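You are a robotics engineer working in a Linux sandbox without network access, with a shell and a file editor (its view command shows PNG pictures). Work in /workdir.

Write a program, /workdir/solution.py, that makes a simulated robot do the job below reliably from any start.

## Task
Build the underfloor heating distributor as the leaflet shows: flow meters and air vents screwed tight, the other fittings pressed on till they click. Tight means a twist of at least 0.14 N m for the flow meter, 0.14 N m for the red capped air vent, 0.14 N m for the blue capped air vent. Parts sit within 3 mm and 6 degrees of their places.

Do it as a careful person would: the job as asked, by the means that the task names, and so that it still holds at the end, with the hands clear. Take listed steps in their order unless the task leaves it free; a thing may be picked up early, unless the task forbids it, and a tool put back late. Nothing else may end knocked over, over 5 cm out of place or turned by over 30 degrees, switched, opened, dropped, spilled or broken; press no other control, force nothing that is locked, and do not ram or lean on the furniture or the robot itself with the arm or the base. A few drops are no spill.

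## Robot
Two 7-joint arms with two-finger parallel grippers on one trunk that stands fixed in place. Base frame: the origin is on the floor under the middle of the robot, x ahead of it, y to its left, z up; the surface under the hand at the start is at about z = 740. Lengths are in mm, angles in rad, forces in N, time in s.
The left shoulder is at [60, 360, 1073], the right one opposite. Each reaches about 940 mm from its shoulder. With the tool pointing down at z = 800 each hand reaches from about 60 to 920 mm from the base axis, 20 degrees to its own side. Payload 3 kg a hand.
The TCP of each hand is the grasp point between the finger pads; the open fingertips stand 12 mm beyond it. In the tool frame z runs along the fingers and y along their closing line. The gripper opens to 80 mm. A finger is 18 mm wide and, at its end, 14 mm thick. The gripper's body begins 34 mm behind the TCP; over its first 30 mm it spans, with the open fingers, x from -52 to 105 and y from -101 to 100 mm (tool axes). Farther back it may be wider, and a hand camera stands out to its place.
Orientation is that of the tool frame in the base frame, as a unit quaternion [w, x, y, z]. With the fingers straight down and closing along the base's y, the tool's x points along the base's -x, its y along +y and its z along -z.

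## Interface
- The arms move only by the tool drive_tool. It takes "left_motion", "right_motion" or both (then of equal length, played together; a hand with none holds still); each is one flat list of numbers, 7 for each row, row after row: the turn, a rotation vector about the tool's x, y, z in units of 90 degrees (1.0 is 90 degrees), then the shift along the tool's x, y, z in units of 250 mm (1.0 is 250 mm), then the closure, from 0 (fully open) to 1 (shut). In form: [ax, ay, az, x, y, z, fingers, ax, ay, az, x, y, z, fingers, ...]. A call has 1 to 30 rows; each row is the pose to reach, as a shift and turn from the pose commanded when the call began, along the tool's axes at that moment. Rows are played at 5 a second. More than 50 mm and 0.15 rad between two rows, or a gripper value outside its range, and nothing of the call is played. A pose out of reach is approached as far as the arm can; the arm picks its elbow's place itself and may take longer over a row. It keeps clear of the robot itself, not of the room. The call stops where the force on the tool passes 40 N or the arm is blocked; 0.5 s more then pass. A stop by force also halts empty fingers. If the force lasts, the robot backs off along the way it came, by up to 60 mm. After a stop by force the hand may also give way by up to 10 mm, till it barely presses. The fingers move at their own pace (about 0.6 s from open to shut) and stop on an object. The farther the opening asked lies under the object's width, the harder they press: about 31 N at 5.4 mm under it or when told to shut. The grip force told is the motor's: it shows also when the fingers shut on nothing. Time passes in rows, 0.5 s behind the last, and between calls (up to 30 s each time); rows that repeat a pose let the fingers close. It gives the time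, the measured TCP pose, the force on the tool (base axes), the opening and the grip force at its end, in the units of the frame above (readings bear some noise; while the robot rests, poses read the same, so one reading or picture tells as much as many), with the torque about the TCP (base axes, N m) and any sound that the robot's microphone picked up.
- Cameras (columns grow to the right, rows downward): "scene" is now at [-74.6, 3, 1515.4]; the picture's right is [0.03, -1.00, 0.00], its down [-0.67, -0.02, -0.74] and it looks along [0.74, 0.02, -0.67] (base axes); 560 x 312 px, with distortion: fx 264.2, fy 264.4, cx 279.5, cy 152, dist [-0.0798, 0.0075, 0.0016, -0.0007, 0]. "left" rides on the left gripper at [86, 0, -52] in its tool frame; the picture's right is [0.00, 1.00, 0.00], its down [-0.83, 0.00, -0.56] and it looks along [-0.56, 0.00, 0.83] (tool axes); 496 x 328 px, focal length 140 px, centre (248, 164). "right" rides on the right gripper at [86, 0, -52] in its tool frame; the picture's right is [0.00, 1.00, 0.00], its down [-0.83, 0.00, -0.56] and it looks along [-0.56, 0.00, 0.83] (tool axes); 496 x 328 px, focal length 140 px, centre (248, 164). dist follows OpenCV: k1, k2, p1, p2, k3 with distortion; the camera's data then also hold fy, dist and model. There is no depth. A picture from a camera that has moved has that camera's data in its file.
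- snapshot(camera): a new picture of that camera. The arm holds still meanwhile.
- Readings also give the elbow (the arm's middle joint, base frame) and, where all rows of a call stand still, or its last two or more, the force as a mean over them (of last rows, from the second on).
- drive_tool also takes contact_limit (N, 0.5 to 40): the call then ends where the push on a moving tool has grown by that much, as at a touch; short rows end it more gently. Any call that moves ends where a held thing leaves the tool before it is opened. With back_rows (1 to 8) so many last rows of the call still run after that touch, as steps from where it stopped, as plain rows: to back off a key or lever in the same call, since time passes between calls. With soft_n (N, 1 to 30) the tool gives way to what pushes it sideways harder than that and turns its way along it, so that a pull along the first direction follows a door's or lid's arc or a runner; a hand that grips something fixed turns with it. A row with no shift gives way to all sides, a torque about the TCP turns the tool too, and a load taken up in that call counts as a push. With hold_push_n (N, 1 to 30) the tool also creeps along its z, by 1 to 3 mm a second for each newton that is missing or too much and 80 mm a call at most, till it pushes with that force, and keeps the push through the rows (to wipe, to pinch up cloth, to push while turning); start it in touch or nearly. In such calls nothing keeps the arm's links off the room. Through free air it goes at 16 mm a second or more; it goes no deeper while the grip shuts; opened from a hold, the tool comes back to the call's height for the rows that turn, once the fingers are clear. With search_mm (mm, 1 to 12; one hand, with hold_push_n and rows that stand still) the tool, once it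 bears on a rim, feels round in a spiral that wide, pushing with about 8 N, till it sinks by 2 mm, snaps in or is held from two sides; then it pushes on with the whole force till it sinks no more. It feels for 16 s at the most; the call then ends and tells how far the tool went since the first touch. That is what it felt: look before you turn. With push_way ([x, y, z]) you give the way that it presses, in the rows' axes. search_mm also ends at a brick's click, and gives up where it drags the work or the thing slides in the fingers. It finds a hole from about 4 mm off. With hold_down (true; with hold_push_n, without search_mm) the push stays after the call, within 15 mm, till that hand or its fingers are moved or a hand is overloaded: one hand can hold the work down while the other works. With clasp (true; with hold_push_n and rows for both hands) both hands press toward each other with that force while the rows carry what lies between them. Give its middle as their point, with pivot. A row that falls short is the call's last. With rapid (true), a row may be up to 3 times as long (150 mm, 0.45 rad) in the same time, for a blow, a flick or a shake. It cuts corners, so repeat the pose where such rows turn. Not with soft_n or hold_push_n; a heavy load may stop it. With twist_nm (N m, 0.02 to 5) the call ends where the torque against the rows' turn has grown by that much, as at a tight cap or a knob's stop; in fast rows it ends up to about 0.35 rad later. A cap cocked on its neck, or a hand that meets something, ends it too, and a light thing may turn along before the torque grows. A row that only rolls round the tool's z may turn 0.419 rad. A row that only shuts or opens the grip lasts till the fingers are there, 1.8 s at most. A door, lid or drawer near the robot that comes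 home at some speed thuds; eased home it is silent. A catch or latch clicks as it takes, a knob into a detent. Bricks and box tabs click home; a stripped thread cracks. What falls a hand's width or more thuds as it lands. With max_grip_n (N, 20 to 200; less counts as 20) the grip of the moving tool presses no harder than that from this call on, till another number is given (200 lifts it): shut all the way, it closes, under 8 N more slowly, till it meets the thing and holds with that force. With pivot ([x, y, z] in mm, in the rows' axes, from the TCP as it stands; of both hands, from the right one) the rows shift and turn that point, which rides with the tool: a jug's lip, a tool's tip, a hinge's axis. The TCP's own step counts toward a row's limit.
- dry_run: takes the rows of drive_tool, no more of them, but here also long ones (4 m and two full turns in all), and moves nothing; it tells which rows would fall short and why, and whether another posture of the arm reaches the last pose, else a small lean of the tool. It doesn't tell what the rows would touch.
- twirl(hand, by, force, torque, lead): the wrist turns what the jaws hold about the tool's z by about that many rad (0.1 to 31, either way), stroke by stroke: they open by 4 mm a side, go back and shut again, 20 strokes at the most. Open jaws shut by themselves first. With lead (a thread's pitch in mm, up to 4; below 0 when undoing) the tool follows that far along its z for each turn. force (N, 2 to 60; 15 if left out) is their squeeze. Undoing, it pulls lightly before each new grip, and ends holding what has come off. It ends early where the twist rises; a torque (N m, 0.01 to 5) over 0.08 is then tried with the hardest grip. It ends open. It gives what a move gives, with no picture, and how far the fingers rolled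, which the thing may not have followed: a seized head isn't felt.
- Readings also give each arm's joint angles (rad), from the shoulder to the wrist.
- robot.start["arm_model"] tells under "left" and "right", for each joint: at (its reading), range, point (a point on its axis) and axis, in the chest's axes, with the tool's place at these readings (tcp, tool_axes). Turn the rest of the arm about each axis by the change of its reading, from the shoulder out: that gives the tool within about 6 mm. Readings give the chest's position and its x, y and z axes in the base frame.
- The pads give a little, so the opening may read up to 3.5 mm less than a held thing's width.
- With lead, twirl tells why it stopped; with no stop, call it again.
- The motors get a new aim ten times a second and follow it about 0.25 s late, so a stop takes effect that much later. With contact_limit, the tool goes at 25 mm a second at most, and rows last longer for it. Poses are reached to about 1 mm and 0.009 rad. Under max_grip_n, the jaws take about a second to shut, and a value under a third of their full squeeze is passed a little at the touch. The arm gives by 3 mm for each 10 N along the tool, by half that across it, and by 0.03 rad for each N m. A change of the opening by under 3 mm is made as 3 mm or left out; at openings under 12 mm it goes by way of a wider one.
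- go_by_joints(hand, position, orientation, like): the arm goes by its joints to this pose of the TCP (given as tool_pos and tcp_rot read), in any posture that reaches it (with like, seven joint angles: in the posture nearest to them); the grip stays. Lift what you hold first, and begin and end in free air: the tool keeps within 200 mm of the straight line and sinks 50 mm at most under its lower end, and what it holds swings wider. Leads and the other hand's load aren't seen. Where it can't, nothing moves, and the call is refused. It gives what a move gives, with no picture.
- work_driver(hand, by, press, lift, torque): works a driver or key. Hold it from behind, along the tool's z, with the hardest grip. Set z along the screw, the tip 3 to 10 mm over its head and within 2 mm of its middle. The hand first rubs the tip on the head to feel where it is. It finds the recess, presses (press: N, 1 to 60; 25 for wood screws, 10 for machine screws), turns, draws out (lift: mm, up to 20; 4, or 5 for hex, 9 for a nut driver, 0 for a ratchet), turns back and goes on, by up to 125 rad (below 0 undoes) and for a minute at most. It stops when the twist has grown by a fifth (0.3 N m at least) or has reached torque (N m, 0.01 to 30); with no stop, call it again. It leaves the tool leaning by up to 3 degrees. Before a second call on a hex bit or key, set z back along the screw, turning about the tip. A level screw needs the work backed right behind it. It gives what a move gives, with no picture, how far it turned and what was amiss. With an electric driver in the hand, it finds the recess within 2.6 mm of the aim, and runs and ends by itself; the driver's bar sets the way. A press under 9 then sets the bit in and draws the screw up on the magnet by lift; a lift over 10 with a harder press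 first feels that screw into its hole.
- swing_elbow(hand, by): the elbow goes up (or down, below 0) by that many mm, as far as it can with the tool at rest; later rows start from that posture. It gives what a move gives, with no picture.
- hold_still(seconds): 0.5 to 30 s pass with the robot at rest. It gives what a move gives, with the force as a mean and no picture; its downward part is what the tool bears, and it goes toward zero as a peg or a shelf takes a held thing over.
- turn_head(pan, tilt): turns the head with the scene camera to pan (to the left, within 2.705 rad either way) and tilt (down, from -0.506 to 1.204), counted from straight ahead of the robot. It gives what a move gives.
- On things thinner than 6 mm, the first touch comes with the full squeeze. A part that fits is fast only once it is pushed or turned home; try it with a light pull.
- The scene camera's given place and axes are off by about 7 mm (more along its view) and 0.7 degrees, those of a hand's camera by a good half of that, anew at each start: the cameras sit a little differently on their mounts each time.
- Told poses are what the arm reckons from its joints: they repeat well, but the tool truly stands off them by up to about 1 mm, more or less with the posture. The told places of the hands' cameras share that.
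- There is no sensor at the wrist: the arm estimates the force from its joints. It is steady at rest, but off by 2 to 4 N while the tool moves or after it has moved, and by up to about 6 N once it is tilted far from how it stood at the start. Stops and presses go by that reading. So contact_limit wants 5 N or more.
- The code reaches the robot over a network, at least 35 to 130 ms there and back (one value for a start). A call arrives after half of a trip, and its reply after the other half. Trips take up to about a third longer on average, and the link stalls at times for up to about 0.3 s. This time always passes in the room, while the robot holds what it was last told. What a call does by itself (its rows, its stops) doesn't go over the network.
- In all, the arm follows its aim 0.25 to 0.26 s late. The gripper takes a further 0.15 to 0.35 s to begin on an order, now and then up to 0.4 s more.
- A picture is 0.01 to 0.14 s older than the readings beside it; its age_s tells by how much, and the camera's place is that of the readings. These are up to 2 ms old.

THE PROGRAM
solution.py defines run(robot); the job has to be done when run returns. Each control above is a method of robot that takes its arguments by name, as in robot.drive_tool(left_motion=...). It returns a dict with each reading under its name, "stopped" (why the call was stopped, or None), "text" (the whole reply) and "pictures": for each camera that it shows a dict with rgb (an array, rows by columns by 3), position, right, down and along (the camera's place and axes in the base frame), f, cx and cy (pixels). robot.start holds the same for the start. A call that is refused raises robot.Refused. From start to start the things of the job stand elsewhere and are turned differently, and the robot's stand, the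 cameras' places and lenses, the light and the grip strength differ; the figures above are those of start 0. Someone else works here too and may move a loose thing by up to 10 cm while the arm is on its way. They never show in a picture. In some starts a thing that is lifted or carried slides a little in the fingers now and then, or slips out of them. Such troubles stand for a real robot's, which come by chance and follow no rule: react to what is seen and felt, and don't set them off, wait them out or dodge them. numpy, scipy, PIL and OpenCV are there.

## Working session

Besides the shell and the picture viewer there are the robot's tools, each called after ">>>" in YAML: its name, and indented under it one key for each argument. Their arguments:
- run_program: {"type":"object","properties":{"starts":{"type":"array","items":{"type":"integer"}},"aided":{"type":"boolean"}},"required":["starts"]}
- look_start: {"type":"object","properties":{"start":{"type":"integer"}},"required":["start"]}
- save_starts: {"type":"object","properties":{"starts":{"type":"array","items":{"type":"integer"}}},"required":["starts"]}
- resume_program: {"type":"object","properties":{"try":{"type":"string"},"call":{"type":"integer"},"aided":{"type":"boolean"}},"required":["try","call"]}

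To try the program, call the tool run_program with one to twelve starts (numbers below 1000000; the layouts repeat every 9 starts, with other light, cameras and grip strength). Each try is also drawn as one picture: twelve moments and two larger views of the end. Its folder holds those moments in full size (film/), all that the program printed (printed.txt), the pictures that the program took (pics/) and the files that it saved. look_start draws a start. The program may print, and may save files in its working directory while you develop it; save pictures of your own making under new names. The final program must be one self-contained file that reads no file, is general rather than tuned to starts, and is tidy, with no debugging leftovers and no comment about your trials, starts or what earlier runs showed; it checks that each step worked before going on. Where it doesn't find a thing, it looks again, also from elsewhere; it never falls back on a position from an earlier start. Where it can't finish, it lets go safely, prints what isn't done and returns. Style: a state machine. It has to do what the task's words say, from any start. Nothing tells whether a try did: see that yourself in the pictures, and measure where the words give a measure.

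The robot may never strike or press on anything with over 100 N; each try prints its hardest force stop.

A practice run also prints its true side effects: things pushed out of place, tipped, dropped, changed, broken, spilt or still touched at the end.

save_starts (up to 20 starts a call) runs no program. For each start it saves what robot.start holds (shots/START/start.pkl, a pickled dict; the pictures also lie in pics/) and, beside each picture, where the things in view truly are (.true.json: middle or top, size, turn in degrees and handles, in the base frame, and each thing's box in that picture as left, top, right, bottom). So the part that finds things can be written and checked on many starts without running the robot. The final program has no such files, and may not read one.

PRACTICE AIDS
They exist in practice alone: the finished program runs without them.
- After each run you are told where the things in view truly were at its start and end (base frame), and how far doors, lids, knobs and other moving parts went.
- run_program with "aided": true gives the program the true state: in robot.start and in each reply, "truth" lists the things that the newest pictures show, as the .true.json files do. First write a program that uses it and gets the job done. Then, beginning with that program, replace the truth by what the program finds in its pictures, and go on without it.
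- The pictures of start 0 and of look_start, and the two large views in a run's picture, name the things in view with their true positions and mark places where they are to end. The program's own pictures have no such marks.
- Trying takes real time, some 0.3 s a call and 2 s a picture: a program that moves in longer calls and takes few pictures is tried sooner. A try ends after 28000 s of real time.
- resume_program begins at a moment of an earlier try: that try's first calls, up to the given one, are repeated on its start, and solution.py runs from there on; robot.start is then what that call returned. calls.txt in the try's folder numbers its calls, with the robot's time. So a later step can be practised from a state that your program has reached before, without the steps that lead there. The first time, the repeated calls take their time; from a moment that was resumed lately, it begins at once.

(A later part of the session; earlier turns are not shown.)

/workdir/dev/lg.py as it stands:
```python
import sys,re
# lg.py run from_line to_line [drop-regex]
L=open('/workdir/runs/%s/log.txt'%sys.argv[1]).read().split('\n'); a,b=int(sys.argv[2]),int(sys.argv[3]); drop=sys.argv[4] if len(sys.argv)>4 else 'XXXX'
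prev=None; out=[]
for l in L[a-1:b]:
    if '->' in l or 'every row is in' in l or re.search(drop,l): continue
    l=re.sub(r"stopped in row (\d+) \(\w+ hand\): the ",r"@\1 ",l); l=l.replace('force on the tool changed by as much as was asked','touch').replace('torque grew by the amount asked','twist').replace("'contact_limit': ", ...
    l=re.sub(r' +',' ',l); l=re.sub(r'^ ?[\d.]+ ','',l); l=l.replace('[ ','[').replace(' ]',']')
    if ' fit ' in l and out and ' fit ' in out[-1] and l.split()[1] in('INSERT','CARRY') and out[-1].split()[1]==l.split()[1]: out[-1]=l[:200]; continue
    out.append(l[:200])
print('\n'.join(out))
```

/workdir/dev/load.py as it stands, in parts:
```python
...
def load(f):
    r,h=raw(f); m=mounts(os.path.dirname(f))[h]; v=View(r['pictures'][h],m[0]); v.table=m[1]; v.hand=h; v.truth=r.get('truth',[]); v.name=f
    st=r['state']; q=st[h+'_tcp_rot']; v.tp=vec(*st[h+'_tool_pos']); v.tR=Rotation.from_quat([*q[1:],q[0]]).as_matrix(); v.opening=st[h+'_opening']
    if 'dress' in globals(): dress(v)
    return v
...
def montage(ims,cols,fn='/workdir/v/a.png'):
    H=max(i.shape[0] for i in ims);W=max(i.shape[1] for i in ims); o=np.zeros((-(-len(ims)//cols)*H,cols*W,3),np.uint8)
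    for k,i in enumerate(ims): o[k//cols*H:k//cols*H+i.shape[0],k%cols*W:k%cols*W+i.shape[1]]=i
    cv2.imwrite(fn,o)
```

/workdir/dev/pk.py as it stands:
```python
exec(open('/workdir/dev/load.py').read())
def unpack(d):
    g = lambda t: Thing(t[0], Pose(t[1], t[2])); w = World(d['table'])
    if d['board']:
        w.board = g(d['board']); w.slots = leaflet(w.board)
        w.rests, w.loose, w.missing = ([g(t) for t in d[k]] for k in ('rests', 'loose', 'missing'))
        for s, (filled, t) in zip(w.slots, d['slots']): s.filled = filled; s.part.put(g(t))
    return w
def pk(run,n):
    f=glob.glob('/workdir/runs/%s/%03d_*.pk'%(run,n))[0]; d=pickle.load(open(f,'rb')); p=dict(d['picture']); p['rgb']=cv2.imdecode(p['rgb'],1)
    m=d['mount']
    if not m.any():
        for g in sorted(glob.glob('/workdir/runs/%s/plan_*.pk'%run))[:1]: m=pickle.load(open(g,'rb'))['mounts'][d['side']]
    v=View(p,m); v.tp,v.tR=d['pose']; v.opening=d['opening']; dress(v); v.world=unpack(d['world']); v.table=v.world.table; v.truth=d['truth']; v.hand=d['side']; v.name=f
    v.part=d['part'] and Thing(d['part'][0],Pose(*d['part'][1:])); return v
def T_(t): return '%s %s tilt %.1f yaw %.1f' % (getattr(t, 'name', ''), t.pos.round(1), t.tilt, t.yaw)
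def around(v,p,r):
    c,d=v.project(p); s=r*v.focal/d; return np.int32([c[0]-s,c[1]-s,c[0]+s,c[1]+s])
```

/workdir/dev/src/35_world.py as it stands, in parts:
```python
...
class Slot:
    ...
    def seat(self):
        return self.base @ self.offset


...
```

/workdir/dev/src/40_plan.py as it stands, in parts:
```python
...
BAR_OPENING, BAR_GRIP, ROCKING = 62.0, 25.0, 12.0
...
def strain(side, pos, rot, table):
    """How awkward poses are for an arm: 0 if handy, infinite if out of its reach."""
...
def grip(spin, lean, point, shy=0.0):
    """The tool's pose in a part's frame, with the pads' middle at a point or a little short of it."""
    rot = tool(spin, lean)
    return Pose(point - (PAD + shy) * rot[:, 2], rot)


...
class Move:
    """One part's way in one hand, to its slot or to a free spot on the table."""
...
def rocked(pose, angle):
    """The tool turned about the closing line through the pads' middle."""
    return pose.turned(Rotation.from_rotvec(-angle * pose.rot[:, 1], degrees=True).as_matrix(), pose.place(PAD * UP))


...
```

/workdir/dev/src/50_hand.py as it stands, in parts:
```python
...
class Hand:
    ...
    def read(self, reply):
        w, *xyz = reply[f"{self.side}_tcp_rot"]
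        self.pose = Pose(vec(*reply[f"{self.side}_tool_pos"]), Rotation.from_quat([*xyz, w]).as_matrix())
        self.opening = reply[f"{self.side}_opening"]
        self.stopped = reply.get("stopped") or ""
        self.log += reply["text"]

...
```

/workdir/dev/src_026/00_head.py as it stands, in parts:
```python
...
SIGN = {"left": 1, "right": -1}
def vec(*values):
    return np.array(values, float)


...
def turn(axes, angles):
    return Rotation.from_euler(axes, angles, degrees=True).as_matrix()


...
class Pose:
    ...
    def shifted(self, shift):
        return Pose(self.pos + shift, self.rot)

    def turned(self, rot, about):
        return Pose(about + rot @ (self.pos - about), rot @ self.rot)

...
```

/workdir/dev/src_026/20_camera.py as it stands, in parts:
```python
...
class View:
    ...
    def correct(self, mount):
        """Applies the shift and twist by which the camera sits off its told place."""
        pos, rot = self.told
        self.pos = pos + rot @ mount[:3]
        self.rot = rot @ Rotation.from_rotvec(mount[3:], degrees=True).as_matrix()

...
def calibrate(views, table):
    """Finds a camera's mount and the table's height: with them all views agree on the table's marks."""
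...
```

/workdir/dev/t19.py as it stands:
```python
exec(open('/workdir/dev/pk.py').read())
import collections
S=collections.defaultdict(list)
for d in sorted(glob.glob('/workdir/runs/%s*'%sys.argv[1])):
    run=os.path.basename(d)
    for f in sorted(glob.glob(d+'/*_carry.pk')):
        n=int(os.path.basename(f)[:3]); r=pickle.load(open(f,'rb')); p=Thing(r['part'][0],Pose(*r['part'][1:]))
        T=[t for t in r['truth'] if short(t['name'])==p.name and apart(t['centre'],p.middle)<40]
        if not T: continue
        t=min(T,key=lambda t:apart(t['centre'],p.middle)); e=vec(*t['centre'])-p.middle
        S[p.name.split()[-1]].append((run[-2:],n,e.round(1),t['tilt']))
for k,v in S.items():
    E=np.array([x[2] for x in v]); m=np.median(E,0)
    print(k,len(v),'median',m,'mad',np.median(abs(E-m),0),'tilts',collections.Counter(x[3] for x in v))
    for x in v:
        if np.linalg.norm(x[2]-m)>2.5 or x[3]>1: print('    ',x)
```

```bash
cd /workdir/dev; grep -h "CARRY.*fit clamp" ../runs/027_start*/log.txt | awk '{print $0}' | python3 -c "
import sys,re
L=[re.search(r'tilt (\S+).*moved \[(.*?)\] n (\d+) share (\S+)',l).groups() for l in sys.stdin]
print([ (l[0],l[2],l[3]) for l in L[6::7]])"; n=$(grep -n "MOVE.*clamp.*slot" ../runs/027_start13/log.txt | head -1 | cut -d: -f1); python3 lg.py 027_start13 $n $((n+100)) | cut -c1-170 | head -40; echo; for r in 11 13 14 16 17 19; do grep -h "AIM .*fit\|MOVE.*slot" ../runs/027_start$r/log.txt | python3 -c "
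import sys,re
o=[]
for l in sys.stdin:
    m=re.search(r'MOVE (\w)\w+ (.*?) \[',l)
    if m: nm=m.group(1)+':'+''.join(w[:4] if i==len(m.group(2).split())-1 else w[0] for i,w in enumerate(m.group(2).split())); continue
    m=re.search(r'moved \[(.*?)\] n (\d+) share (\S+)',l); x,y,_=map(float,m.group(1).split()); o.append('%s(%.1f,%.1f)'%(nm,x,y))
print($r,' '.join(o))"; done
```

```text
[('0.3', '37', '0.76'), ('3.6', '40', '0.70'), ('0.6', '40', '1.00'), ('3.1', '35', '0.57'), ('2.1', '42', '0.62'), ('2.8', '41', '0.63'), ('0.3', '40', '0.72'), ('1.2', '40', '0.90'), ('0.8', '37', '0.46'), ('1.2', '36', '0.31'), ('2.2', '36', '0.44'), ('0.9', '42', '0.81'), ('0.6', '41', '0.83'), ('0.5', '36', '0.75'), ('0.2', '36', '0.81'), ('0.3', '41', '0.78'), ('0.5', '38', '0.45'), ('0.4', '42', '0.29'), ('0.3', '41', '0.41'), ('7.6', '42', '0.64'), ('0.8', '41', '0.90'), ('0.1', '42', '0.83'), ('0.9', '37', '0.73'), ('0.8', '35', '0.71'), ('0.6', '41', '0.85'), ('0.3', '41', '0.83'), ('1.8', '35', '0.71'), ('0.1', '36', '0.50'), ('1.0', '42', '0.95'), ('1.2', '41', '0.76'), ('0.5', '37', '0.84'), ('4.3', '37', '0.76')]
c126 PLAN MOVE left clamp [694.2 241.1 739.7] tilt 0.0 yaw 149.8 pick [693.9 241.2 758.2][-30.2 5. 0.] place [805.4 63.5 858.2][0. 5. 0.] slot score 6.2
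c127 AIM drive l 17 [802.9 17.1 871.4] [77.4 -17.9 -0.1] o 60.1 F [0.4, -0.7, -1.6] Tz 0.05 ['left hand out of reach, approached as far as the arm can: row 5 (row 5: the 
c128 AIM look 45 bar clamp [693.0, 241.0] z740.0 tilt 0 yaw -122.0
c129 AIM drive l 15 [801.9 19. 871.9] [75.9 -17.5 -0.2] o 60.1 F [-0.3, -1.3, -1.9] Tz 0.04 ['left hand out of reach, approached as far as the arm can: row 3 (row 3: the 
c130 AIM look 46 bar clamp [693.0, 241.0] z740.0 tilt 0 yaw -122.0
c130 AIM fit board [757.2 -24.1 739.7] tilt 0.0 yaw 0.0 moved [-0.6 0.4 0.] n 130 share 0.81 2
c131 PICK drive l 20 [693.9 241. 824.3] [-30.4 4.9 0.2] o 34.0 F [-0.1, -0.9, -0.3] Tz 0.12 
c132 PICK look 47 bar clamp [693.0, 241.0] z740.0 tilt 0 yaw -122.0
c132 PICK fit clamp [692. 242.6 739.7] tilt 0.0 yaw 147.6 moved [-2.2 1.5 0.] n 62 share 0.94 1
c133 PICK drive l 8 {cl8.0} [692. 242.5 758.5] [-32.2 5. -0.1] o 34.0 F [-0.7, -1.2, 0.4] Tz -0.07 
c134 PICK look 48 bar clamp [693.0, 241.0] z740.0 tilt 0 yaw -122.0
c134 PICK fit clamp [692.3 242.3 739.7] tilt 0.0 yaw 148.0 moved [0.3 -0.3 0.] n 62 share 0.63 1
c134 PICK fit clamp [692.2 242.5 739.7] tilt 0.0 yaw 147.7 moved [0.2 -0.1 0.] n 124 share 0.81 2
c135 PICK drive l 2 {g200} [692. 242.5 758.6] [-32.2 5. -0.1] o 19.1 F [-0.7, -1.2, 0.6] Tz -0.06 
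c135 PICK hold [1.5 -0. 18.8] planned [1.3 0. 18.4]
c136 CARRY drive l 13 [804.8 64.5 884.8] [-0. 5. 0.1] o 19.1 F [-1.1, 0.0, -0.6] Tz -0.09 
c137 CARRY look 49 bar clamp [806.0, 64.0] z866.0 tilt 0 yaw -90.0
c137 CARRY fit clamp [810.9 64.5 862.1] tilt 2.1 yaw -180.0 moved [2.9 0. -1.9] n 42 share 0.62 1
c138 INSERT drive l 14 {cl8.0} [800.6 62.9 868.2] [0. 3.1 -0.1] o 19.1 F [-0.8, 0.2, 1.2] Tz 0.05 ['@11 touch']
c138 INSERT rise 5.5 off [0.6 -1.] tries 16
c139 INSERT drive l 7 {cl8} [799.8 63.2 875.6] [0. 3.1 -0.1] o 19.1 F [-0.5, -1.2, -3.1] Tz -0.01 
c140 INSERT drive l 13 {cl8.0} [802.4 64.2 868.] [0. 3.1 -0.2] o 19.1 F [0.4, -0.9, 0.4] Tz 0.03 ['@10 touch']
c140 INSERT rise 5.3 off [2.4 0.3] tries 15
c141 PRESS drive l 17 {cl28} [802.9 63.7 866.7] [0. 3.2 -0.2] o 19.1 F [0.9, -0.7, 1.3] Tz -0.09 ['@15 touch']
c142 PRESS drive l 17 {cl36} [803.8 64.5 865.9] [0.1 3.4 -0.3] o 19.1 F [-0.3, -0.9, 3.0] Tz -0.13 ['@16 touch']
c142 PRESS rise 3.2
c143 INSERT drive l 9 {cl8} [803.2 63.7 875.7] [0.1 3.4 -0.3] o 19.1 F [-0.6, -0.4, -2.6] Tz 0.07 
c144 INSERT drive l 13 {cl8.0} [801.8 64.8 866.7] [0.1 3.1 0.1] o 19.1 F [0.0, 0.1, -0.2] Tz 0.01 ['@12 touch']
c144 INSERT rise 4.0 off [1.8 0.9] tries 14
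c145 PRESS drive l 17 {cl28} [802.1 64.9 866.5] [0.2 3.2 -0.2] o 19.1 F [-1.2, -0.2, 2.4] Tz 0.1 ['@14 touch']
c146 PRESS drive l 17 {cl36} [802.2 64.9 865.9] [0.2 3.2 -0.2] o 19.1 F [-1.1, 0.1, 3.6] Tz 0.18 ['@15 touch']
c146 PRESS rise 3.2
c147 INSERT drive l 9 {cl8} [800.8 65.8 874.8] [0.2 3. -0.1] o 19.1 F [0.2, 0.0, -1.7] Tz 0.07 
c148 INSERT drive l 13 {cl8.0} [799.8 64.2 865.9] [-0.2 3. 0.3] o 19.1 F [0.3, -0.7, 0.8] Tz -0.03 ['@11 touch']
c148 INSERT rise 3.2 off [-0.2 0.3] tries 13
c149 PRESS drive l 17 {cl28} [800.3 64.5 865.7] [-0.2 3.1 0.] o 19.1 F [0.0, 1.0, 2.5] Tz -0.09 ['@14 touch']
c150 PRESS drive l 17 {cl36} [801.2 64. 865.1] [-0.3 3.6 -0.2] o 19.1 F [-0.5, 0.5, 3.3] Tz -0.03 ['@16 touch']
c150 PRESS rise 2.4
c151 INSERT drive l 9 {cl8} [801.1 64.1 874.6] [-0.3 3.8 -0.2] o 19.1 F [-0.2, -0.5, -2.1] Tz 0.0 
c152 INSERT drive l 12 {cl8.0} [798.5 63.6 864.9] [0.1 2.9 0.2] o 19.1 F [-0.8, -1.0, 0.9] Tz -0.04 ['@11 touch']

11 r:bbar(-1.0,-0.7) l:rbar(-0.3,0.0) r:clam(-0.7,-0.7) l:clam(0.7,-0.0) r:clam(-0.8,-1.1) l:clam(0.5,0.6) r:fmete(-0.4,-0.9) r:fmete(-0.9,0.4) l:fmete(0.1,0.4) r:actu(-0.8,-0.8) r:actu(-0.6,0.0) r:actu(-0.6,-1.1) r:bvent(-0.7,-0.4) r:rvent(-0.3,1.0) l:rther(0.7,1.5) r:bther(-0.8,-0.8) l:rwhee(1.8,0.1) l:bwhee(0.7,0.6)
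13 r:bbar(0.1,-0.5) l:rbar(-0.6,-0.0) l:clam(-0.6,0.4) l:clam(-0.9,0.4) l:clam(-0.8,0.4) r:clam(0.0,-0.6) r:clam(0.3,-0.3) l:clam(-0.3,0.4) l:clam(-0.4,0.5) r:fmete(0.1,-0.3) l:fmete(-1.1,0.7) l:fmete(-0.8,0.6) r:actu(0.4,-0.3) r:actu(0.9,0.4) r:actu(0.6,-0.2) r:bvent(0.7,0.8) r:rvent(0.3,0.3) l:rther(0.1,0.6) r:bther(0.0,-0.6) l:bther(-0.0,1.0) l:bther(0.1,1.0) l:bther(0.3,0.9) l:bther(1.5,0.1) l:bther(1.1,0.4) l:bther(0.6,0.4) l:bther(0.6,0.6)
14 r:bbar(-0.4,-0.5) l:rbar(-0.6,0.9) r:clam(-0.3,-1.1) l:clam(-0.9,0.6) r:clam(-0.1,-0.9) l:clam(-0.4,0.7) r:fmete(-0.5,-1.3) l:fmete(-0.7,0.9) l:fmete(-0.5,1.7) r:actu(0.0,-0.6) r:actu(0.1,0.0) r:actu(0.1,-0.9) r:bvent(0.0,-1.0) r:rvent(0.5,0.8) l:rther(-0.0,1.1)
16 r:bbar(-0.3,-0.2) l:rbar(1.1,-1.7) r:clam(-0.1,-0.3) l:clam(1.5,-1.9) l:clam(1.7,-1.5) r:clam(-0.6,0.1) r:fmete(-0.6,0.2) l:fmete(1.2,-0.6) l:fmete(1.1,-1.2) r:actu(0.2,0.9) r:actu(0.1,2.0) r:actu(-0.0,1.8) r:actu(0.2,1.4) r:bvent(0.3,1.7) r:rvent(0.4,-0.0) l:rther(2.2,-2.4) l:rther(2.3,-2.0)
17 r:bbar(0.1,0.1) l:rbar(-0.3,0.0) r:clam(0.1,0.1) l:clam(-0.6,-0.1) r:clam(0.2,0.2) l:clam(-0.4,-0.1) r:fmete(0.2,0.2) r:fmete(0.4,0.4) l:fmete(-1.0,1.1) r:actu(0.1,-0.3) r:actu(0.6,0.2) r:actu(0.4,-0.0) r:bvent(0.7,0.3) r:rvent(1.2,0.6) l:rther(-0.4,0.6)
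19 r:bbar(0.5,0.6) l:rbar(-0.6,0.5) r:clam(1.4,0.5) l:clam(-1.1,0.3) r:clam(1.3,1.0) l:clam(-0.4,0.1) r:fmete(1.4,0.8) l:fmete(-1.0,1.7) l:fmete(-1.4,0.8) l:actu(-0.5,0.2) r:actu(1.0,0.6) r:actu(0.7,-1.1) r:bvent(1.2,-0.5) r:rvent(1.9,1.7) l:rther(-0.8,1.9) r:bther(1.6,0.7) l:rwhee(-0.6,1.4) l:bwhee(0.3,-1.0)
```

```bash
cd /workdir/dev; echo "== 13 reach"; grep -h "out of reach" ../runs/027_start*/log.txt | cut -c1-330 | head; grep -n "out of reach" ../runs/027_start13/calls.txt | head -3; sed -n '126,128p' ../runs/027_start13/calls.txt | cut -c1-300; echo "== 12"; tail -22 ../runs/027_start12/log.txt | cut -c1-520; echo "== 18"; n=$(grep -n "MOVE.*red bar" ../runs/027_start18/log.txt | head -1 | cut -d: -f1); python3 lg.py 027_start18 $n $((n+60)) "FIND +drive" | cut -c1-200
```

```text
== 13 reach
  245.1 c127 AIM         drive l 17  [802.9  17.1 871.4] [ 77.4 -17.9  -0.1] o 60.1 F [0.4, -0.7, -1.6] Tz 0.05 ['left hand out of reach, approached as far as the arm can: row 5 (row 5: the arm is stretched; short by 7.0 mm and 0.122 rad)']
  246.5 c129 AIM         drive l 15  [801.9  19.  871.9] [ 75.9 -17.5  -0.2] o 60.1 F [-0.3, -1.3, -1.9] Tz 0.04 ['left hand out of reach, approached as far as the arm can: row 3 (row 3: the arm is stretched; short by 2.0 mm and 0.087 rad)']
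 2005.9 c857 PICK        drive l 16  [ 627.5 -132.9  859.8] [-66.2  24.8  -0.1] o 47.7 F [-1.0, -2.2, -1.3] Tz 0.0 ['left hand out of reach, approached as far as the arm can: row 11 (row 11: joint 1, 2 at its end (1 is at the shoulder); short by 29.0 mm and 0.017 rad']
 2006.9 c859 PICK        drive l 23 {'contact_limit': 8.0} [ 627.3 -133.1  859.9] [-66.2  24.8  -0.1] o 47.7 F [-0.9, -2.2, -1.3] Tz 0.0 ['left hand out of reach, approached as far as the arm can: row 1 (row 1: joint 1, 2 at its end (1 is at the shoulder); short by 10.0 mm and 0.0 rad)']
 2037.2 c875 PICK        drive l 15  [ 624.8 -135.   861.4] [-67.5  25.4   0.1] o 47.7 F [-0.2, -2.7, -0.9] Tz 0.1 ['left hand out of reach, approached as far as the arm can: row 10 (row 10: joint 1, 2 at its end (1 is at the shoulder); short by 11.0 mm and 0.0 rad)']
 2038.0 c877 PICK        drive l 23 {'contact_limit': 8.0} [ 624.1 -135.3  861.5] [-67.5  25.4   0.1] o 47.7 F [0.2, -2.2, -0.7] Tz 0.07 ['left hand out of reach, approached as far as the arm can: row 1 (row 1: joint 1, 2 at its end (1 is at the shoulder); short by 9.0 mm and 0.0 rad)']
 2066.5 c893 PICK        drive l 16  [ 626.4 -133.2  859.9] [-70.8  25.   -0.1] o 47.7 F [-0.5, -1.9, -1.1] Tz 0.17 ['left hand out of reach, approached as far as the arm can: row 11 (row 11: joint 1, 2 at its end (1 is at the shoulder); short by 30.0 mm and 0.0 rad)']
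 2067.3 c895 PICK        drive l 23 {'contact_limit': 8.0} [ 626.3 -134.2  860.3] [-70.3  25.   -0. ] o 47.7 F [-0.6, -1.5, -1.0] Tz 0.19 ['left hand out of reach, approached as far as the arm can: row 1 (row 1: joint 1, 2 at its end (1 is at the shoulder); short by 10.0 mm and 0.0 rad)']
 2095.5 c911 PICK        drive l 16  [ 627.5 -131.3  860.6] [-72.3  25.   -0.4] o 47.7 F [-0.8, -1.6, -0.5] Tz 0.07 ['left hand out of reach, approached as far as the arm can: row 11 (row 11: joint 1 at its end (1 is at the shoulder); short by 31.0 mm and 0.0 rad)']
 2096.4 c913 PICK        drive l 23 {'contact_limit': 8.0} [ 627.5 -132.5  861.1] [-72.2  25.1  -0.5] o 47.7 F [-0.3, -1.1, -1.5] Tz 0.08 ['left hand out of reach, approached as far as the arm can: row 1 (row 1: joint 1, 2 at its end (1 is at the shoulder); short by 9.0 mm and 0.0 rad)']
126 243.4 s dry_run
127 245.1 s drive_tool
128 245.2 s snapshot
== 12
  148.4 c78 PLAN        dry_run every row is in reach
  148.4 c78 PLAN     MOVE right actuator [ 824.5 -139.4  738.3] tilt 0.0 yaw -155.1 pick [ 823.6 -139.8  773.7][24.9 15.   0. ] place [583.6 -44.5 773.7][30. 15.  0.] ASIDE score 9.4
  148.4 c78 PLAN     -> PICK cpu 0.8
  151.8 c79 PICK        drive r 9  [ 823.5 -138.9  825.7] [25.2 15.2 -0.3] o 53.1 F [1.5, -0.2, 1.0] Tz 0.03 
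  151.8 c80 PICK        look 30 valve actuator [824.0, -140.0] z740.0 tilt 0 yaw -105.0
  151.8 c80 PICK           fit actuator [ 824.8 -140.   738.3] tilt 0.0 yaw -155.1 moved [ 0.3 -0.6  0. ] n 95 share 0.80 1
  155.3 c81 PICK        drive r 7 {'contact_limit': 8.0} [ 824.6 -140.   774. ] [24.6 15.   0.3] o 53.1 F [0.7, 0.0, 1.7] Tz 0.0 
  155.3 c82 PICK        look 31 valve actuator [824.0, -140.0] z740.0 tilt 0 yaw -105.0
  155.3 c82 PICK           fit actuator [ 825.5 -140.   738.3] tilt 0.0 yaw -155.1 moved [0.7 0.  0. ] n 90 share 0.50 1
  155.3 c82 PICK           fit actuator [ 825.  -140.   738.3] tilt 0.0 yaw -155.1 moved [ 0.3 -0.   0. ] n 185 share 0.69 2
  157.3 c83 PICK        drive r 2 {'max_grip_n': 200} [ 824.6 -140.   774. ] [24.6 15.   0.3] o 38.4 F [0.7, -0.1, 1.7] Tz 0.0 
  157.3 c83 PICK     hold [ 8.9 -0.  34.6] planned [ 8.3  0.  34.4]
  157.3 c83 PICK     -> CARRY cpu 0.3
  161.1 c84 CARRY       drive r 16  [582.4 -44.7 783.8] [30.2 14.8  0.1] o 38.4 F [0.8, 0.8, -0.2] Tz 0.03 
  161.1 c84 CARRY    -> LAY cpu 0.0
  163.2 c85 LAY         drive r 8 {'contact_limit': 8.0} [584.7 -45.  773.8] [30.2 15.2 -0.1] o 38.4 F [-0.4, -1.1, 3.2] Tz 0.19 
  165.0 c86 LAY         drive r 2  [584.7 -45.3 773.8] [30.2 15.2 -0.2] o 53.4 F [0.4, -1.2, -0.6] Tz 0.17 
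  166.6 c87 LAY         drive r 5  [583.8 -45.2 822.2] [30.2 15.2 -0.2] o 53.4 F [0.8, 0.3, -0.6] Tz 0.11 
  166.6 c88 LAY         look 32 valve actuator [584.0, -45.0] z740.0 tilt 0 yaw -100.0
  166.6 c88 LAY            fit actuator [585.2 -45.1 738.3] tilt 0.0 yaw -149.8 moved [ 0.1 -0.3  0. ] n 95 share 0.79 1
  166.6 c88 LAY      -> PLAN cpu 0.1
  172.0 c89 PLAN        drive r 16  [ 449.8 -478.3  948.5] [-0.1 -0.1  0.1] o 80.0 F [2.2, -0.7, 0.5] Tz 0.2 
== 18
c114 PLAN MOVE left red bar [930.3 236.1 765.] tilt 0.0 yaw -0.4 pick [925.9 262.5 783.8][78.9 -19.3 -29.8] place [805.8 1.9 826.2][90. -22. 0.] slot score -12.0
c115 AIM drive l 19 [760.8 1.5 852.] [89.8 -21.9 -0.1] o 59.9 F [0.0, 1.7, 1.4] Tz 0.09 
c116 AIM look 42 red banded man [930.0, 259.0] z748.0 tilt 0 yaw -90.0
c117 AIM drive l 5 [806.3 1.7 843.6] [90. -22.1 -0.1] o 59.9 F [1.0, 1.2, 0.5] Tz -0.07 
c118 AIM look 43 red banded man [930.0, 259.0] z748.0 tilt 0 yaw -90.0
c118 AIM fit board [757.8 -24.5 739.] tilt 0.0 yaw 0.0 moved [-0.1 -0.1 0.] n 538 share 0.61 2
c119 PICK drive l 12 [892.7 274.5 845.6] [85. -8.7 -28.2] o 62.9 F [0.2, 0.2, 1.8] Tz 0.02 
c120 PICK look 44 red banded man [930.0, 259.0] z748.0 tilt 0 yaw -90.0
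c120 PICK fit red bar [929.4 235.7 765.] tilt 0.0 yaw -0.1 moved [-0.9 -0.4 0.] n 398 share 0.77 1
c121 PICK drive l 8 {cl8.0} [924.5 260.9 784.3] [85. -9. -28.4] o 62.9 F [0.1, 0.3, 1.8] Tz 0.2 
c122 PICK look 45 red banded man [930.0, 259.0] z748.0 tilt 0 yaw -90.0
c122 PICK fit red bar [929.4 235.3 765.] tilt 0.0 yaw -0.2 moved [0.1 -0.5 0.] n 271 share 0.83 1
c123 PICK drive l 2 {g200} [925. 260.5 785.8] [85.1 -9. -28.3] o 42.7 F [0.1, 0.6, 4.0] Tz 0.02 
c124 PICK drive l 6 [926.6 260.6 797.5] [79. -18.2 -30.4] o 32.6 F [-2.7, -0.5, 18.9] Tz -0.05 
c125 PICK drive l 1 [925.2 260.5 798.1] [78.8 -19.3 -29.8] o 32.0 F [4.1, -0.6, 14.5] Tz -0.14 
c125 PICK hold [17.2 0. 27.7] planned [17.4 4.9 27.3]
c126 CARRY drive l 16 [808.7 11.9 890.] [90.2 -22.7 -0.5] o 11.0 F [2.3, 2.2, -2.3] Tz -0.29 ['@16 force on the tool passed its limit at 40 N (the readings are from after the stop)']
c126 CARRY TROUBLE
c127 RECOVER drive l 2 [808.7 11.9 890.2] [90.2 -22.7 -0.5] o 46.0 F [1.3, 1.5, 1.9] Tz 0.0 
c128 RECOVER drive l 4 [808.7 11.9 890.] [90.2 -22.7 -0.5] o 46.0 F [1.3, 1.5, 1.9] Tz 0.0 
c130 FIND look 46 red banded man [811.0, 35.0] z797.0 tilt 21 yaw -84.0
c132 FIND look 47 red banded man [811.0, 36.0] z795.0 tilt 21 yaw -85.0
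c134 FIND look 48 red banded man [811.0, 36.0] z795.0 tilt 21 yaw -85.0
c134 FIND fit red bar [671.6 -296.8 765.] tilt 0.0 yaw -12.0 moved [0.7 -0. 0.] n 54 share 0.07 3
c134 FIND fit red bar [801.3 67. 798.2] tilt 133.2 yaw 168.6 moved [0.8 -0.4 -1.3] n 286 share 0.13 3
c136 FIND look 49 red banded man [811.0, 36.0] z795.0 tilt 21 yaw -85.0
c138 FIND look 50 red banded man [811.0, 36.0] z795.0 tilt 21 yaw -85.0
c140 FIND look 51 red banded man [811.0, 36.0] z795.0 tilt 21 yaw -85.0
c142 FIND look 52 red banded man [811.0, 36.0] z795.0 tilt 21 yaw -85.0
c144 FIND look 53 red banded man [811.0, 36.0] z795.0 tilt 21 yaw -85.0
c146 FIND look 54 red banded man [811.0, 36.0] z795.0 tilt 21 yaw -85.0
c146 FIND fit red thermometer [729. 292.5 739.] tilt 0.0 yaw 48.4 moved [-0.1 0.2 0.] n 180 share 0.71 2
c146 FIND fit flow meter [728. 215.4 739.] tilt 0.0 yaw -159.0 moved [-0.6 0. 0.] n 355 share 0.79 3
c146 FIND fit clamp [565.8 289.4 739.] tilt 0.0 yaw 146.9 moved [-0.2 -0.2 0.] n 124 share 0.79 2
c146 FIND fit red bar [713.2 -106.6 765.] tilt 0.0 yaw 2.1 moved [1.2 -0.9 0.] n 214 share 0.06 9
c146 FIND fit red bar [812.7 13.8 815.7] tilt 128.5 yaw 177.9 moved [-0. -0.2 3.2] n 614 share 0.27 9
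c149 FIND look 55 red banded man [811.0, 36.0] z795.0 tilt 21 yaw -85.0
c151 FIND look 56 red banded man [811.0, 36.0] z795.0 tilt 21 yaw -85.0
c153 FIND look 57 red banded man [811.0, 36.0] z795.0 tilt 21 yaw -85.0
c155 FIND look 58 red banded man [811.0, 36.0] z795.0 tilt 21 yaw -85.0
```

View /workdir/runs/027_start18/film.png

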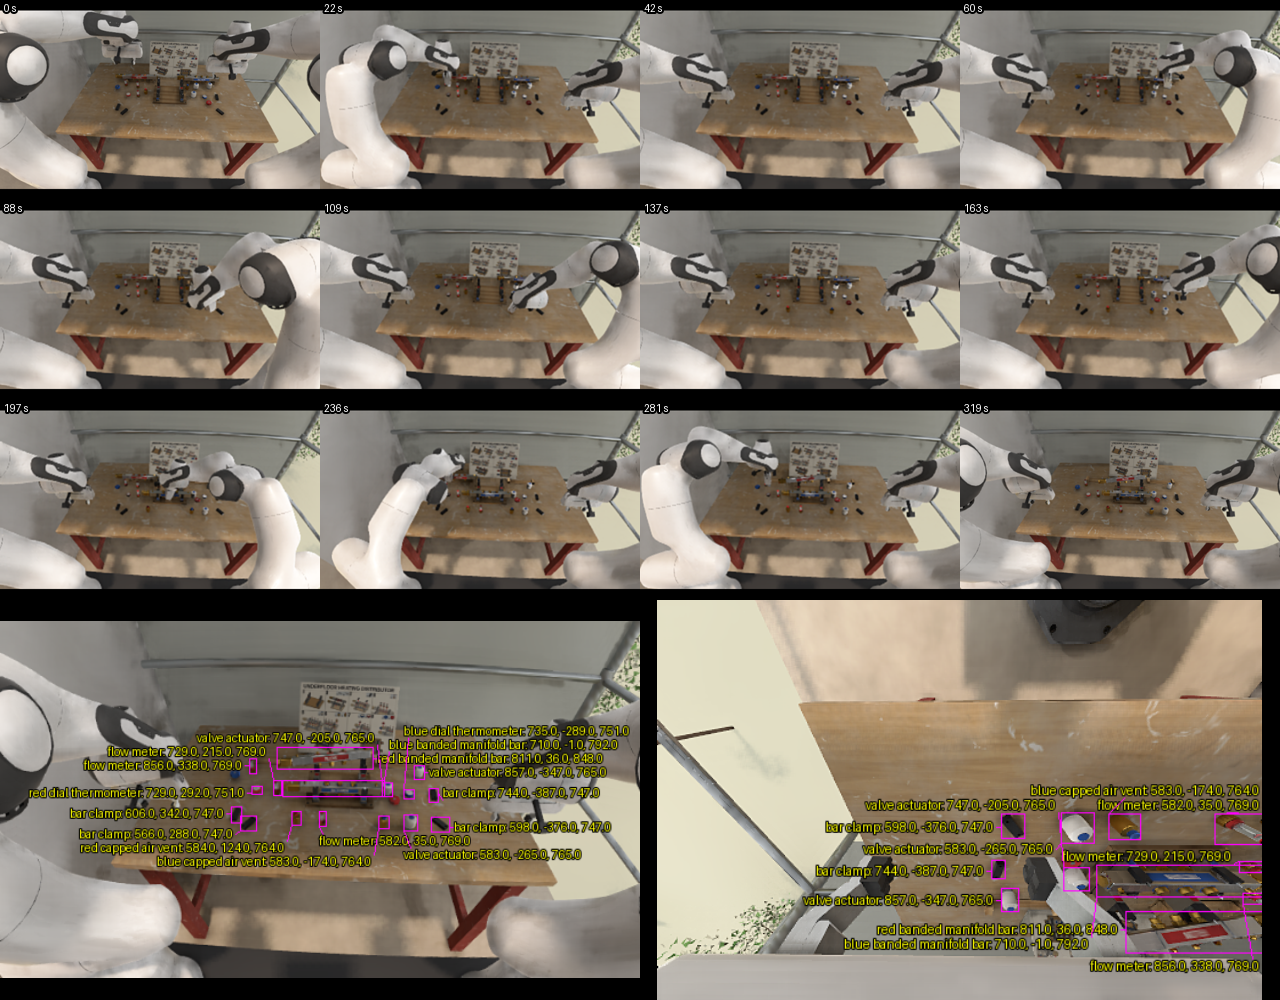

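```bash
cd /workdir/dev; cat > bars.py <<'EOF'
import re,sys,glob
for f in sorted(sum((glob.glob('/workdir/runs/%s*/log.txt'%a) for a in sys.argv[1:]),[])):
    on=False
    for l in open(f):
        m=re.search(r'MOVE (\w+) (.*?) \[.*pick \[(.*?)\]\[(.*?)\]',l)
        if m:
            if on: print()
            on='bar' in m.group(2)
            if on: p=list(map(float,m.group(3).split())); print(f.split('/')[-2][-7:],m.group(2)[:4],m.group(4).split()[1:],end=' '); g=False
            continue
        if not on: continue
        if 'PICK' in l and 'max_grip' in l: g=True
        m=re.search(r'PICK +drive \w \d+ (?:\{.*?\})? *\[(.*?)\] \[.*?\] o (\S+) F \[(.*?)\]',l)
        if m and g: q=list(map(float,m.group(1).split())); print('(%.0f %.0f o%s F%.0f)'%(q[0]-p[0],q[2]-p[2],m.group(2),float(m.group(3).split(',')[2])),end=' ')
        m=re.search(r'CARRY +look \d+ .*?z(\S+) tilt (\S+)',l)
        if m: print('tilt',m.group(2),end=' ')
        if 'TROUBLE' in l: print('TROUBLE',end=' ')
    if on: print()
EOF
python3 bars.py 026 027; python3 t19.py 026 | head -12
```

```text
_start0 blue ['-14.1', '28.9'] (1 1 o42.9 F3) (1 2 o32.0 F4) (-2 2 o32.0 F-4) tilt 0 
_start0 red  ['-19.3', '-29.8'] (-1 2 o42.9 F5) (-1 2 o32.0 F7) (-4 2 o32.0 F1) tilt 0 
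_start1 blue ['-14.1', '28.9'] (0 2 o42.6 F4) (1 3 o31.9 F1) (-2 4 o31.9 F-4) tilt 2 
_start1 red  ['-19.3', '-29.8'] (1 1 o42.6 F2) (1 3 o31.9 F1) (-2 6 o31.9 F0) tilt 4 
_start2 blue ['-14.1', '28.9'] 
_start2 blue ['-14.1', '28.9'] (-2 1 o42.8 F-1) (-2 1 o32.0 F2) (-5 1 o32.0 F-6) tilt 0 
_start2 red  ['-18.9', '-31.9'] (-0 0 o43.3 F3) (-1 2 o32.2 F6) (-3 2 o32.0 F2) tilt 1 
_start3 blue ['-17.6', '38.1'] (-0 2 o44.2 F2) (-1 3 o43.5 F5) (-0 7 o32.0 F9) (-3 7 o32.0 F4) tilt 1 
_start3 red  ['-14.1', '-28.9'] (1 2 o42.6 F2) (1 2 o32.0 F3) (-3 3 o32.0 F-0) tilt 1 
_start4 blue ['-14.1', '28.9'] (2 10 o36.3 F11) (2 9 o32.0 F11) (-1 9 o32.0 F6) tilt 1 
_start4 red  ['-19.3', '-29.8'] (1 1 o42.8 F2) (1 1 o32.2 F0) (-3 2 o32.0 F-4) tilt 1 
start11 blue ['-14.1', '28.9'] (-1 12 o32.6 F14) (1 13 o32.0 F17) (-2 13 o32.0 F12) tilt 1 
start11 red  ['-19.3', '-29.8'] (-2 2 o42.2 F3) (-1 3 o32.0 F4) (-4 6 o32.0 F2) tilt 5 
start13 blue ['-14.1', '28.9'] (0 8 o37.4 F10) (1 8 o31.9 F10) (-2 8 o31.9 F5) tilt 1 
start13 red  ['-19.3', '-29.8'] (2 11 o35.1 F10) (2 9 o31.9 F9) (-1 9 o31.9 F4) tilt 1 
start14 blue ['-14.1', '28.9'] (1 7 o32.0 F10) (1 6 o32.0 F7) (-2 6 o32.0 F5) tilt 1 
start14 red  ['-19.3', '-29.8'] (0 11 o32.0 F13) (2 9 o32.0 F10) (-2 9 o32.0 F7) tilt 1 
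start15 blue ['-14.1', '28.9'] (-0 8 o37.2 F12) (1 6 o31.9 F8) (-2 6 o31.9 F5) tilt 1 
start15 red  ['-19.3', '-29.8'] (1 5 o31.9 F4) (1 3 o31.9 F3) (-2 3 o31.9 F-1) tilt 1 
start16 blue ['-14.1', '28.9'] (0 8 o37.7 F12) (1 8 o31.9 F12) (-2 8 o31.9 F7) tilt 0 
start16 red  ['-19.3', '-29.8'] (-0 1 o42.9 F2) (-1 0 o32.8 F2) (-4 2 o31.9 F-3) tilt 3 
start17 blue ['-14.1', '28.9'] (-1 1 o42.6 F2) (-1 5 o32.0 F11) (-4 5 o32.0 F4) tilt 1 
start17 red  ['-19.3', '-29.8'] (1 11 o34.3 F14) (2 10 o32.0 F14) (-1 10 o32.0 F9) tilt 1 
start18 blue ['-14.1', '28.9'] (0 2 o42.6 F2) (-0 2 o32.0 F3) (-3 3 o32.0 F-3) tilt 2 
start18 red  ['-19.3', '-29.8'] (-1 2 o42.7 F4) (1 14 o32.6 F19) (-1 14 o32.0 F14) TROUBLE 
start19 blue ['-14.1', '28.9'] (-0 1 o42.9 F5) (-1 2 o31.8 F5) (-4 2 o31.8 F-0) tilt 0 
start19 red  ['-19.3', '-29.8'] (1 2 o42.5 F4) (0 2 o32.2 F1) (-4 2 o31.8 F-4) tilt 0 
bar 10 median [-0.2   0.    4.55] mad [0.2  0.6  0.25] tilts Counter({1: 5, 0: 3, 2: 1, 4: 1})
     ('t1', 31, array([ 0.3, -0.7,  3.9]), 2)
     ('t1', 40, array([-0.5, -1.4,  4.5]), 4)
     ('t3', 37, array([0. , 0.8, 0.5]), 1)
     ('t4', 37, array([-0. ,  0.5, -3.1]), 1)
```

```bash
cd /workdir/dev; cat > t20.py <<'EOF'
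exec(open('/workdir/dev/pk.py').read())
ims=[]
for run,n in (('027_start11',31),('027_start11',40),('027_start16',43),('027_start19',31),('027_start13',43),('027_start18',45)):
    v=pk(run,n); ims.append(np.ascontiguousarray(v.rgb[::-1,::-1,::-1]))
montage(ims,3)
EOF
python3 t20.py
```

```text
(no output)
```

View /workdir/v/a.png

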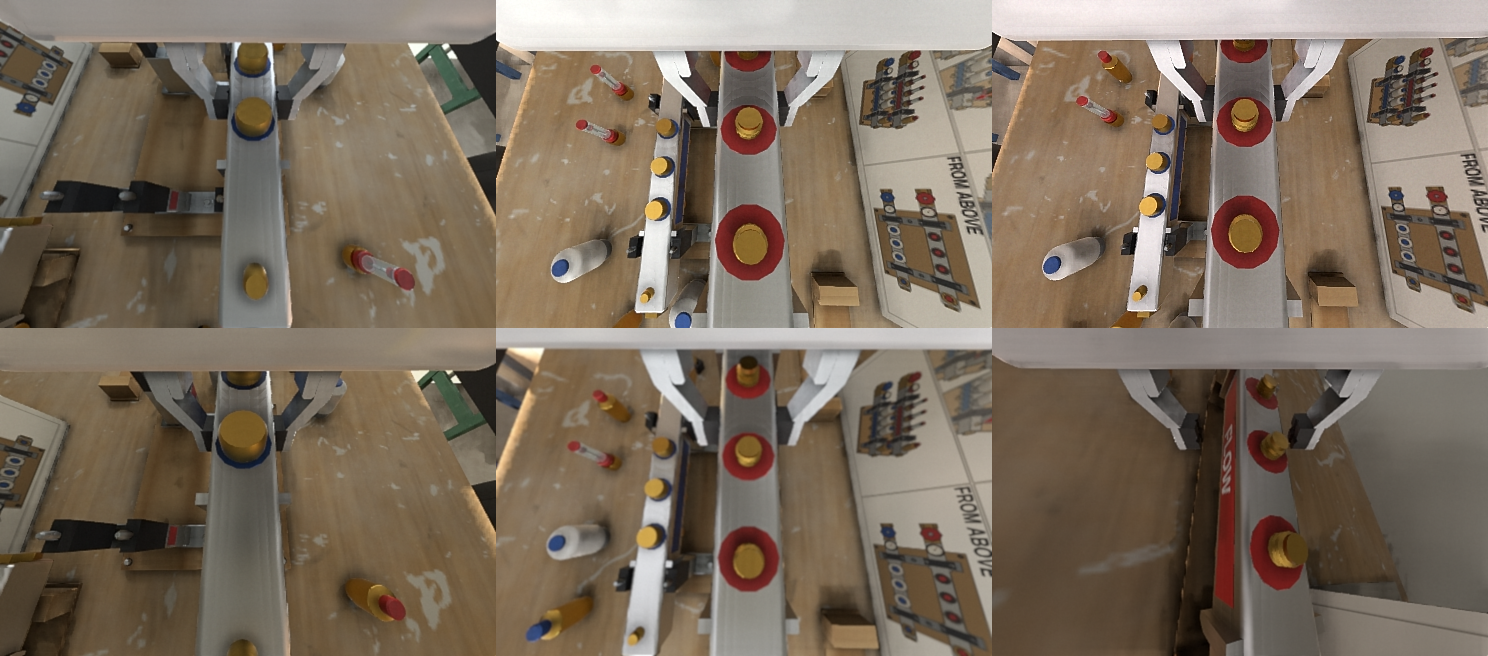

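```bash
cd /workdir/dev; cat > t21.py <<'EOF'
exec(open('/workdir/dev/pk.py').read())
st=pickle.load(open('/workdir/shots/0/start.pkl','rb')); am=st['arm_model']['left']
for k,v in am.items():
    if isinstance(v,list) and isinstance(v[0],dict):
        for j in v: print(j)
    else: print(k,v)
f=sorted(glob.glob('/workdir/runs/027_start12/plan_*.pk'))[-1]; w=unpack(pickle.load(open(f,'rb'))['world'])
slot=w.slots[0]; bar=[p for p in w.loose if p.name=='blue bar'][0]; side='right'; axis=vec(0,BAR_GRIP,16)
for lean in (-10,-16,-22,-28,-34):
    level=grip(90*SIGN[side],lean,axis); o=[]
    for roll in range(30,45,2):
        rolled=level.turned(turn('y',-roll),axis).shifted(vec(-3,0,0)); m=Move(side,bar,rolled,slot.seat@level,32,slot)
        o.append('%.1f/%.1f/%.1f'%tuple(strain(side,p.pos,p.rot,w.table) for p in (m.pick,rocked(m.pick,ROCKING),m.place)))
    print(lean,*o)
for d in sorted(glob.glob('/workdir/runs/02[67]*')):
    run=os.path.basename(d); o=[]
    for h,ns in (('left',range(1,11)),('right',range(11,21))):
        vs=[pk(run,n) for n in ns]
        for v in vs: v.correct(np.zeros(6))
        m,t=calibrate(vs,740.); o.append('%s %.1f'%(m.round(1),t))
    print(run,*o)
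EOF
python3 t21.py
```

```text
at [0.10088, -0.13893, 0.10053, 2.08218, 0.01518, 1.19817, 0.19548]
range [[-2.86234, 2.86234], [-1.72788, 1.72788], [-2.86234, 2.86234], [0.10472, 3.03687], [-2.86234, 2.86234], [-0.57596, 3.12414], [-3.64774, 2.07694]]
point [[60.0, 360.0, 0.0], [60.0, 360.0, 0.0], [16.5, 364.4, 313.0], [96.5, 348.0, 324.3], [476.6, 271.6, 261.1], [476.6, 271.6, 261.1], [562.8, 254.6, 154.1]]
axis [[0.0, 0.0, -1.0], [0.1008, 0.9949, 0.0], [0.1377, -0.014, -0.9904], [0.1991, 0.9799, 0.0139], [-0.9135, 0.1805, 0.3646], [0.1938, 0.9811, -0.0002], [0.0006, 0.0001, 1.0]]
slides [False, False, False, False, False, False, False]
tcp [562.8, 254.6, 54.1]
tool_axes [[-1.0, -0.0005, 0.0006], [-0.0005, 1.0, -0.0001], [-0.0006, -0.0001, -1.0]]
-10 inf/inf/3.9 inf/inf/3.9 inf/inf/3.9 inf/inf/3.9 3.4/inf/3.9 3.2/inf/3.9 3.0/4.0/3.9 2.8/3.9/3.9
-16 inf/inf/3.3 inf/inf/3.3 inf/inf/3.3 inf/inf/3.3 3.3/inf/3.3 3.1/3.4/3.3 2.9/3.2/3.3 2.8/3.0/3.3
-22 inf/inf/2.9 inf/inf/2.9 inf/inf/2.9 inf/inf/2.9 inf/3.4/2.9 3.2/3.2/2.9 3.0/3.0/2.9 2.8/2.8/2.9
-28 inf/inf/2.5 inf/inf/2.5 inf/inf/2.5 inf/inf/2.5 inf/3.3/2.5 inf/3.1/2.5 3.1/2.9/2.5 3.0/2.8/2.5
-34 inf/inf/2.4 inf/inf/2.4 inf/inf/2.4 inf/inf/2.4 inf/inf/2.4 inf/3.2/2.4 inf/3.0/2.4 inf/2.8/2.4
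026_start0 [ 0.4 -5.5  0.7 -0.6 -0.1 -0.1] 740.4 [-1.7  0.7  6.4  0.2  0.1 -0.2] 739.4
026_start1 [-4.3 -4.6 -2.6  0.4 -0.5  0.2] 739.3 [ 0.7  3.3  0.3 -0.3 -0.2 -0.1] 739.0
026_start2 [ 3.9  3.1  6.  -0.4 -0.2  0.4] 739.7 [ 0.2  2.   3.9  0.2  0.2 -0.1] 739.8
026_start3 [ 5.1  1.   0.7 -0.   0.3 -0.2] 739.8 [ 2.6  1.6 -8.1 -0.4  0.  -0. ] 739.6
026_start4 [-1.3  1.5  1.8  0.5  0.   0.5] 739.7 [ 0.9  0.1  3.7 -0.2 -0.2 -0.2] 740.6
027_start11 [ 2.3  4.2 -1.1  0.2  0.1  0. ] 739.5 [ 3.3 -2.5 -4.4 -0.3 -0.2 -0.2] 739.2
027_start12 [ 0.4 -4.4  3.1  0.2 -0.  -0.4] 737.2 [ 0.2  0.1 -0.7  0.3  0.3 -0.4] 739.4
027_start13 [ 2.1 -0.4  6.4 -0.2  0.1 -0.1] 739.7 [ 0.4  1.4 -5.5 -0.2 -0.  -0. ] 739.7
027_start14 [-4.5  3.1  3.2 -0.1 -0.  -0.5] 740.0 [-5.1 -3.9  0.4  0.1  0.3 -0.1] 739.4
027_start15 [-0.2 -5.   6.9 -0.2  0.  -0.3] 739.6 [ 3.4  5.2  2.9  0.3  0.1 -0.1] 740.1
027_start16 [ 1.5  1.2 -0.   0.1  0.5 -0.1] 740.3 [  1.5   0.2 -10.    0.   -0.1  -0.2] 740.2
027_start17 [ 3.6  0.6  4.8 -0.3 -0.2  0.3] 740.1 [ 0.2  1.1 -3.3  0.1 -0.2 -0.2] 739.9
027_start18 [ 4.7  0.3 -0.8  0.2 -0.2  0.1] 738.5 [ 0.9 -3.5 -2.  -0.3 -0.4 -0.2] 739.4
027_start19 [-2.4 -4.2 -4.4  0.   0.3 -0.2] 739.5 [-1.7  2.9  0.6  0.3 -0.2  0.3] 739.9
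```

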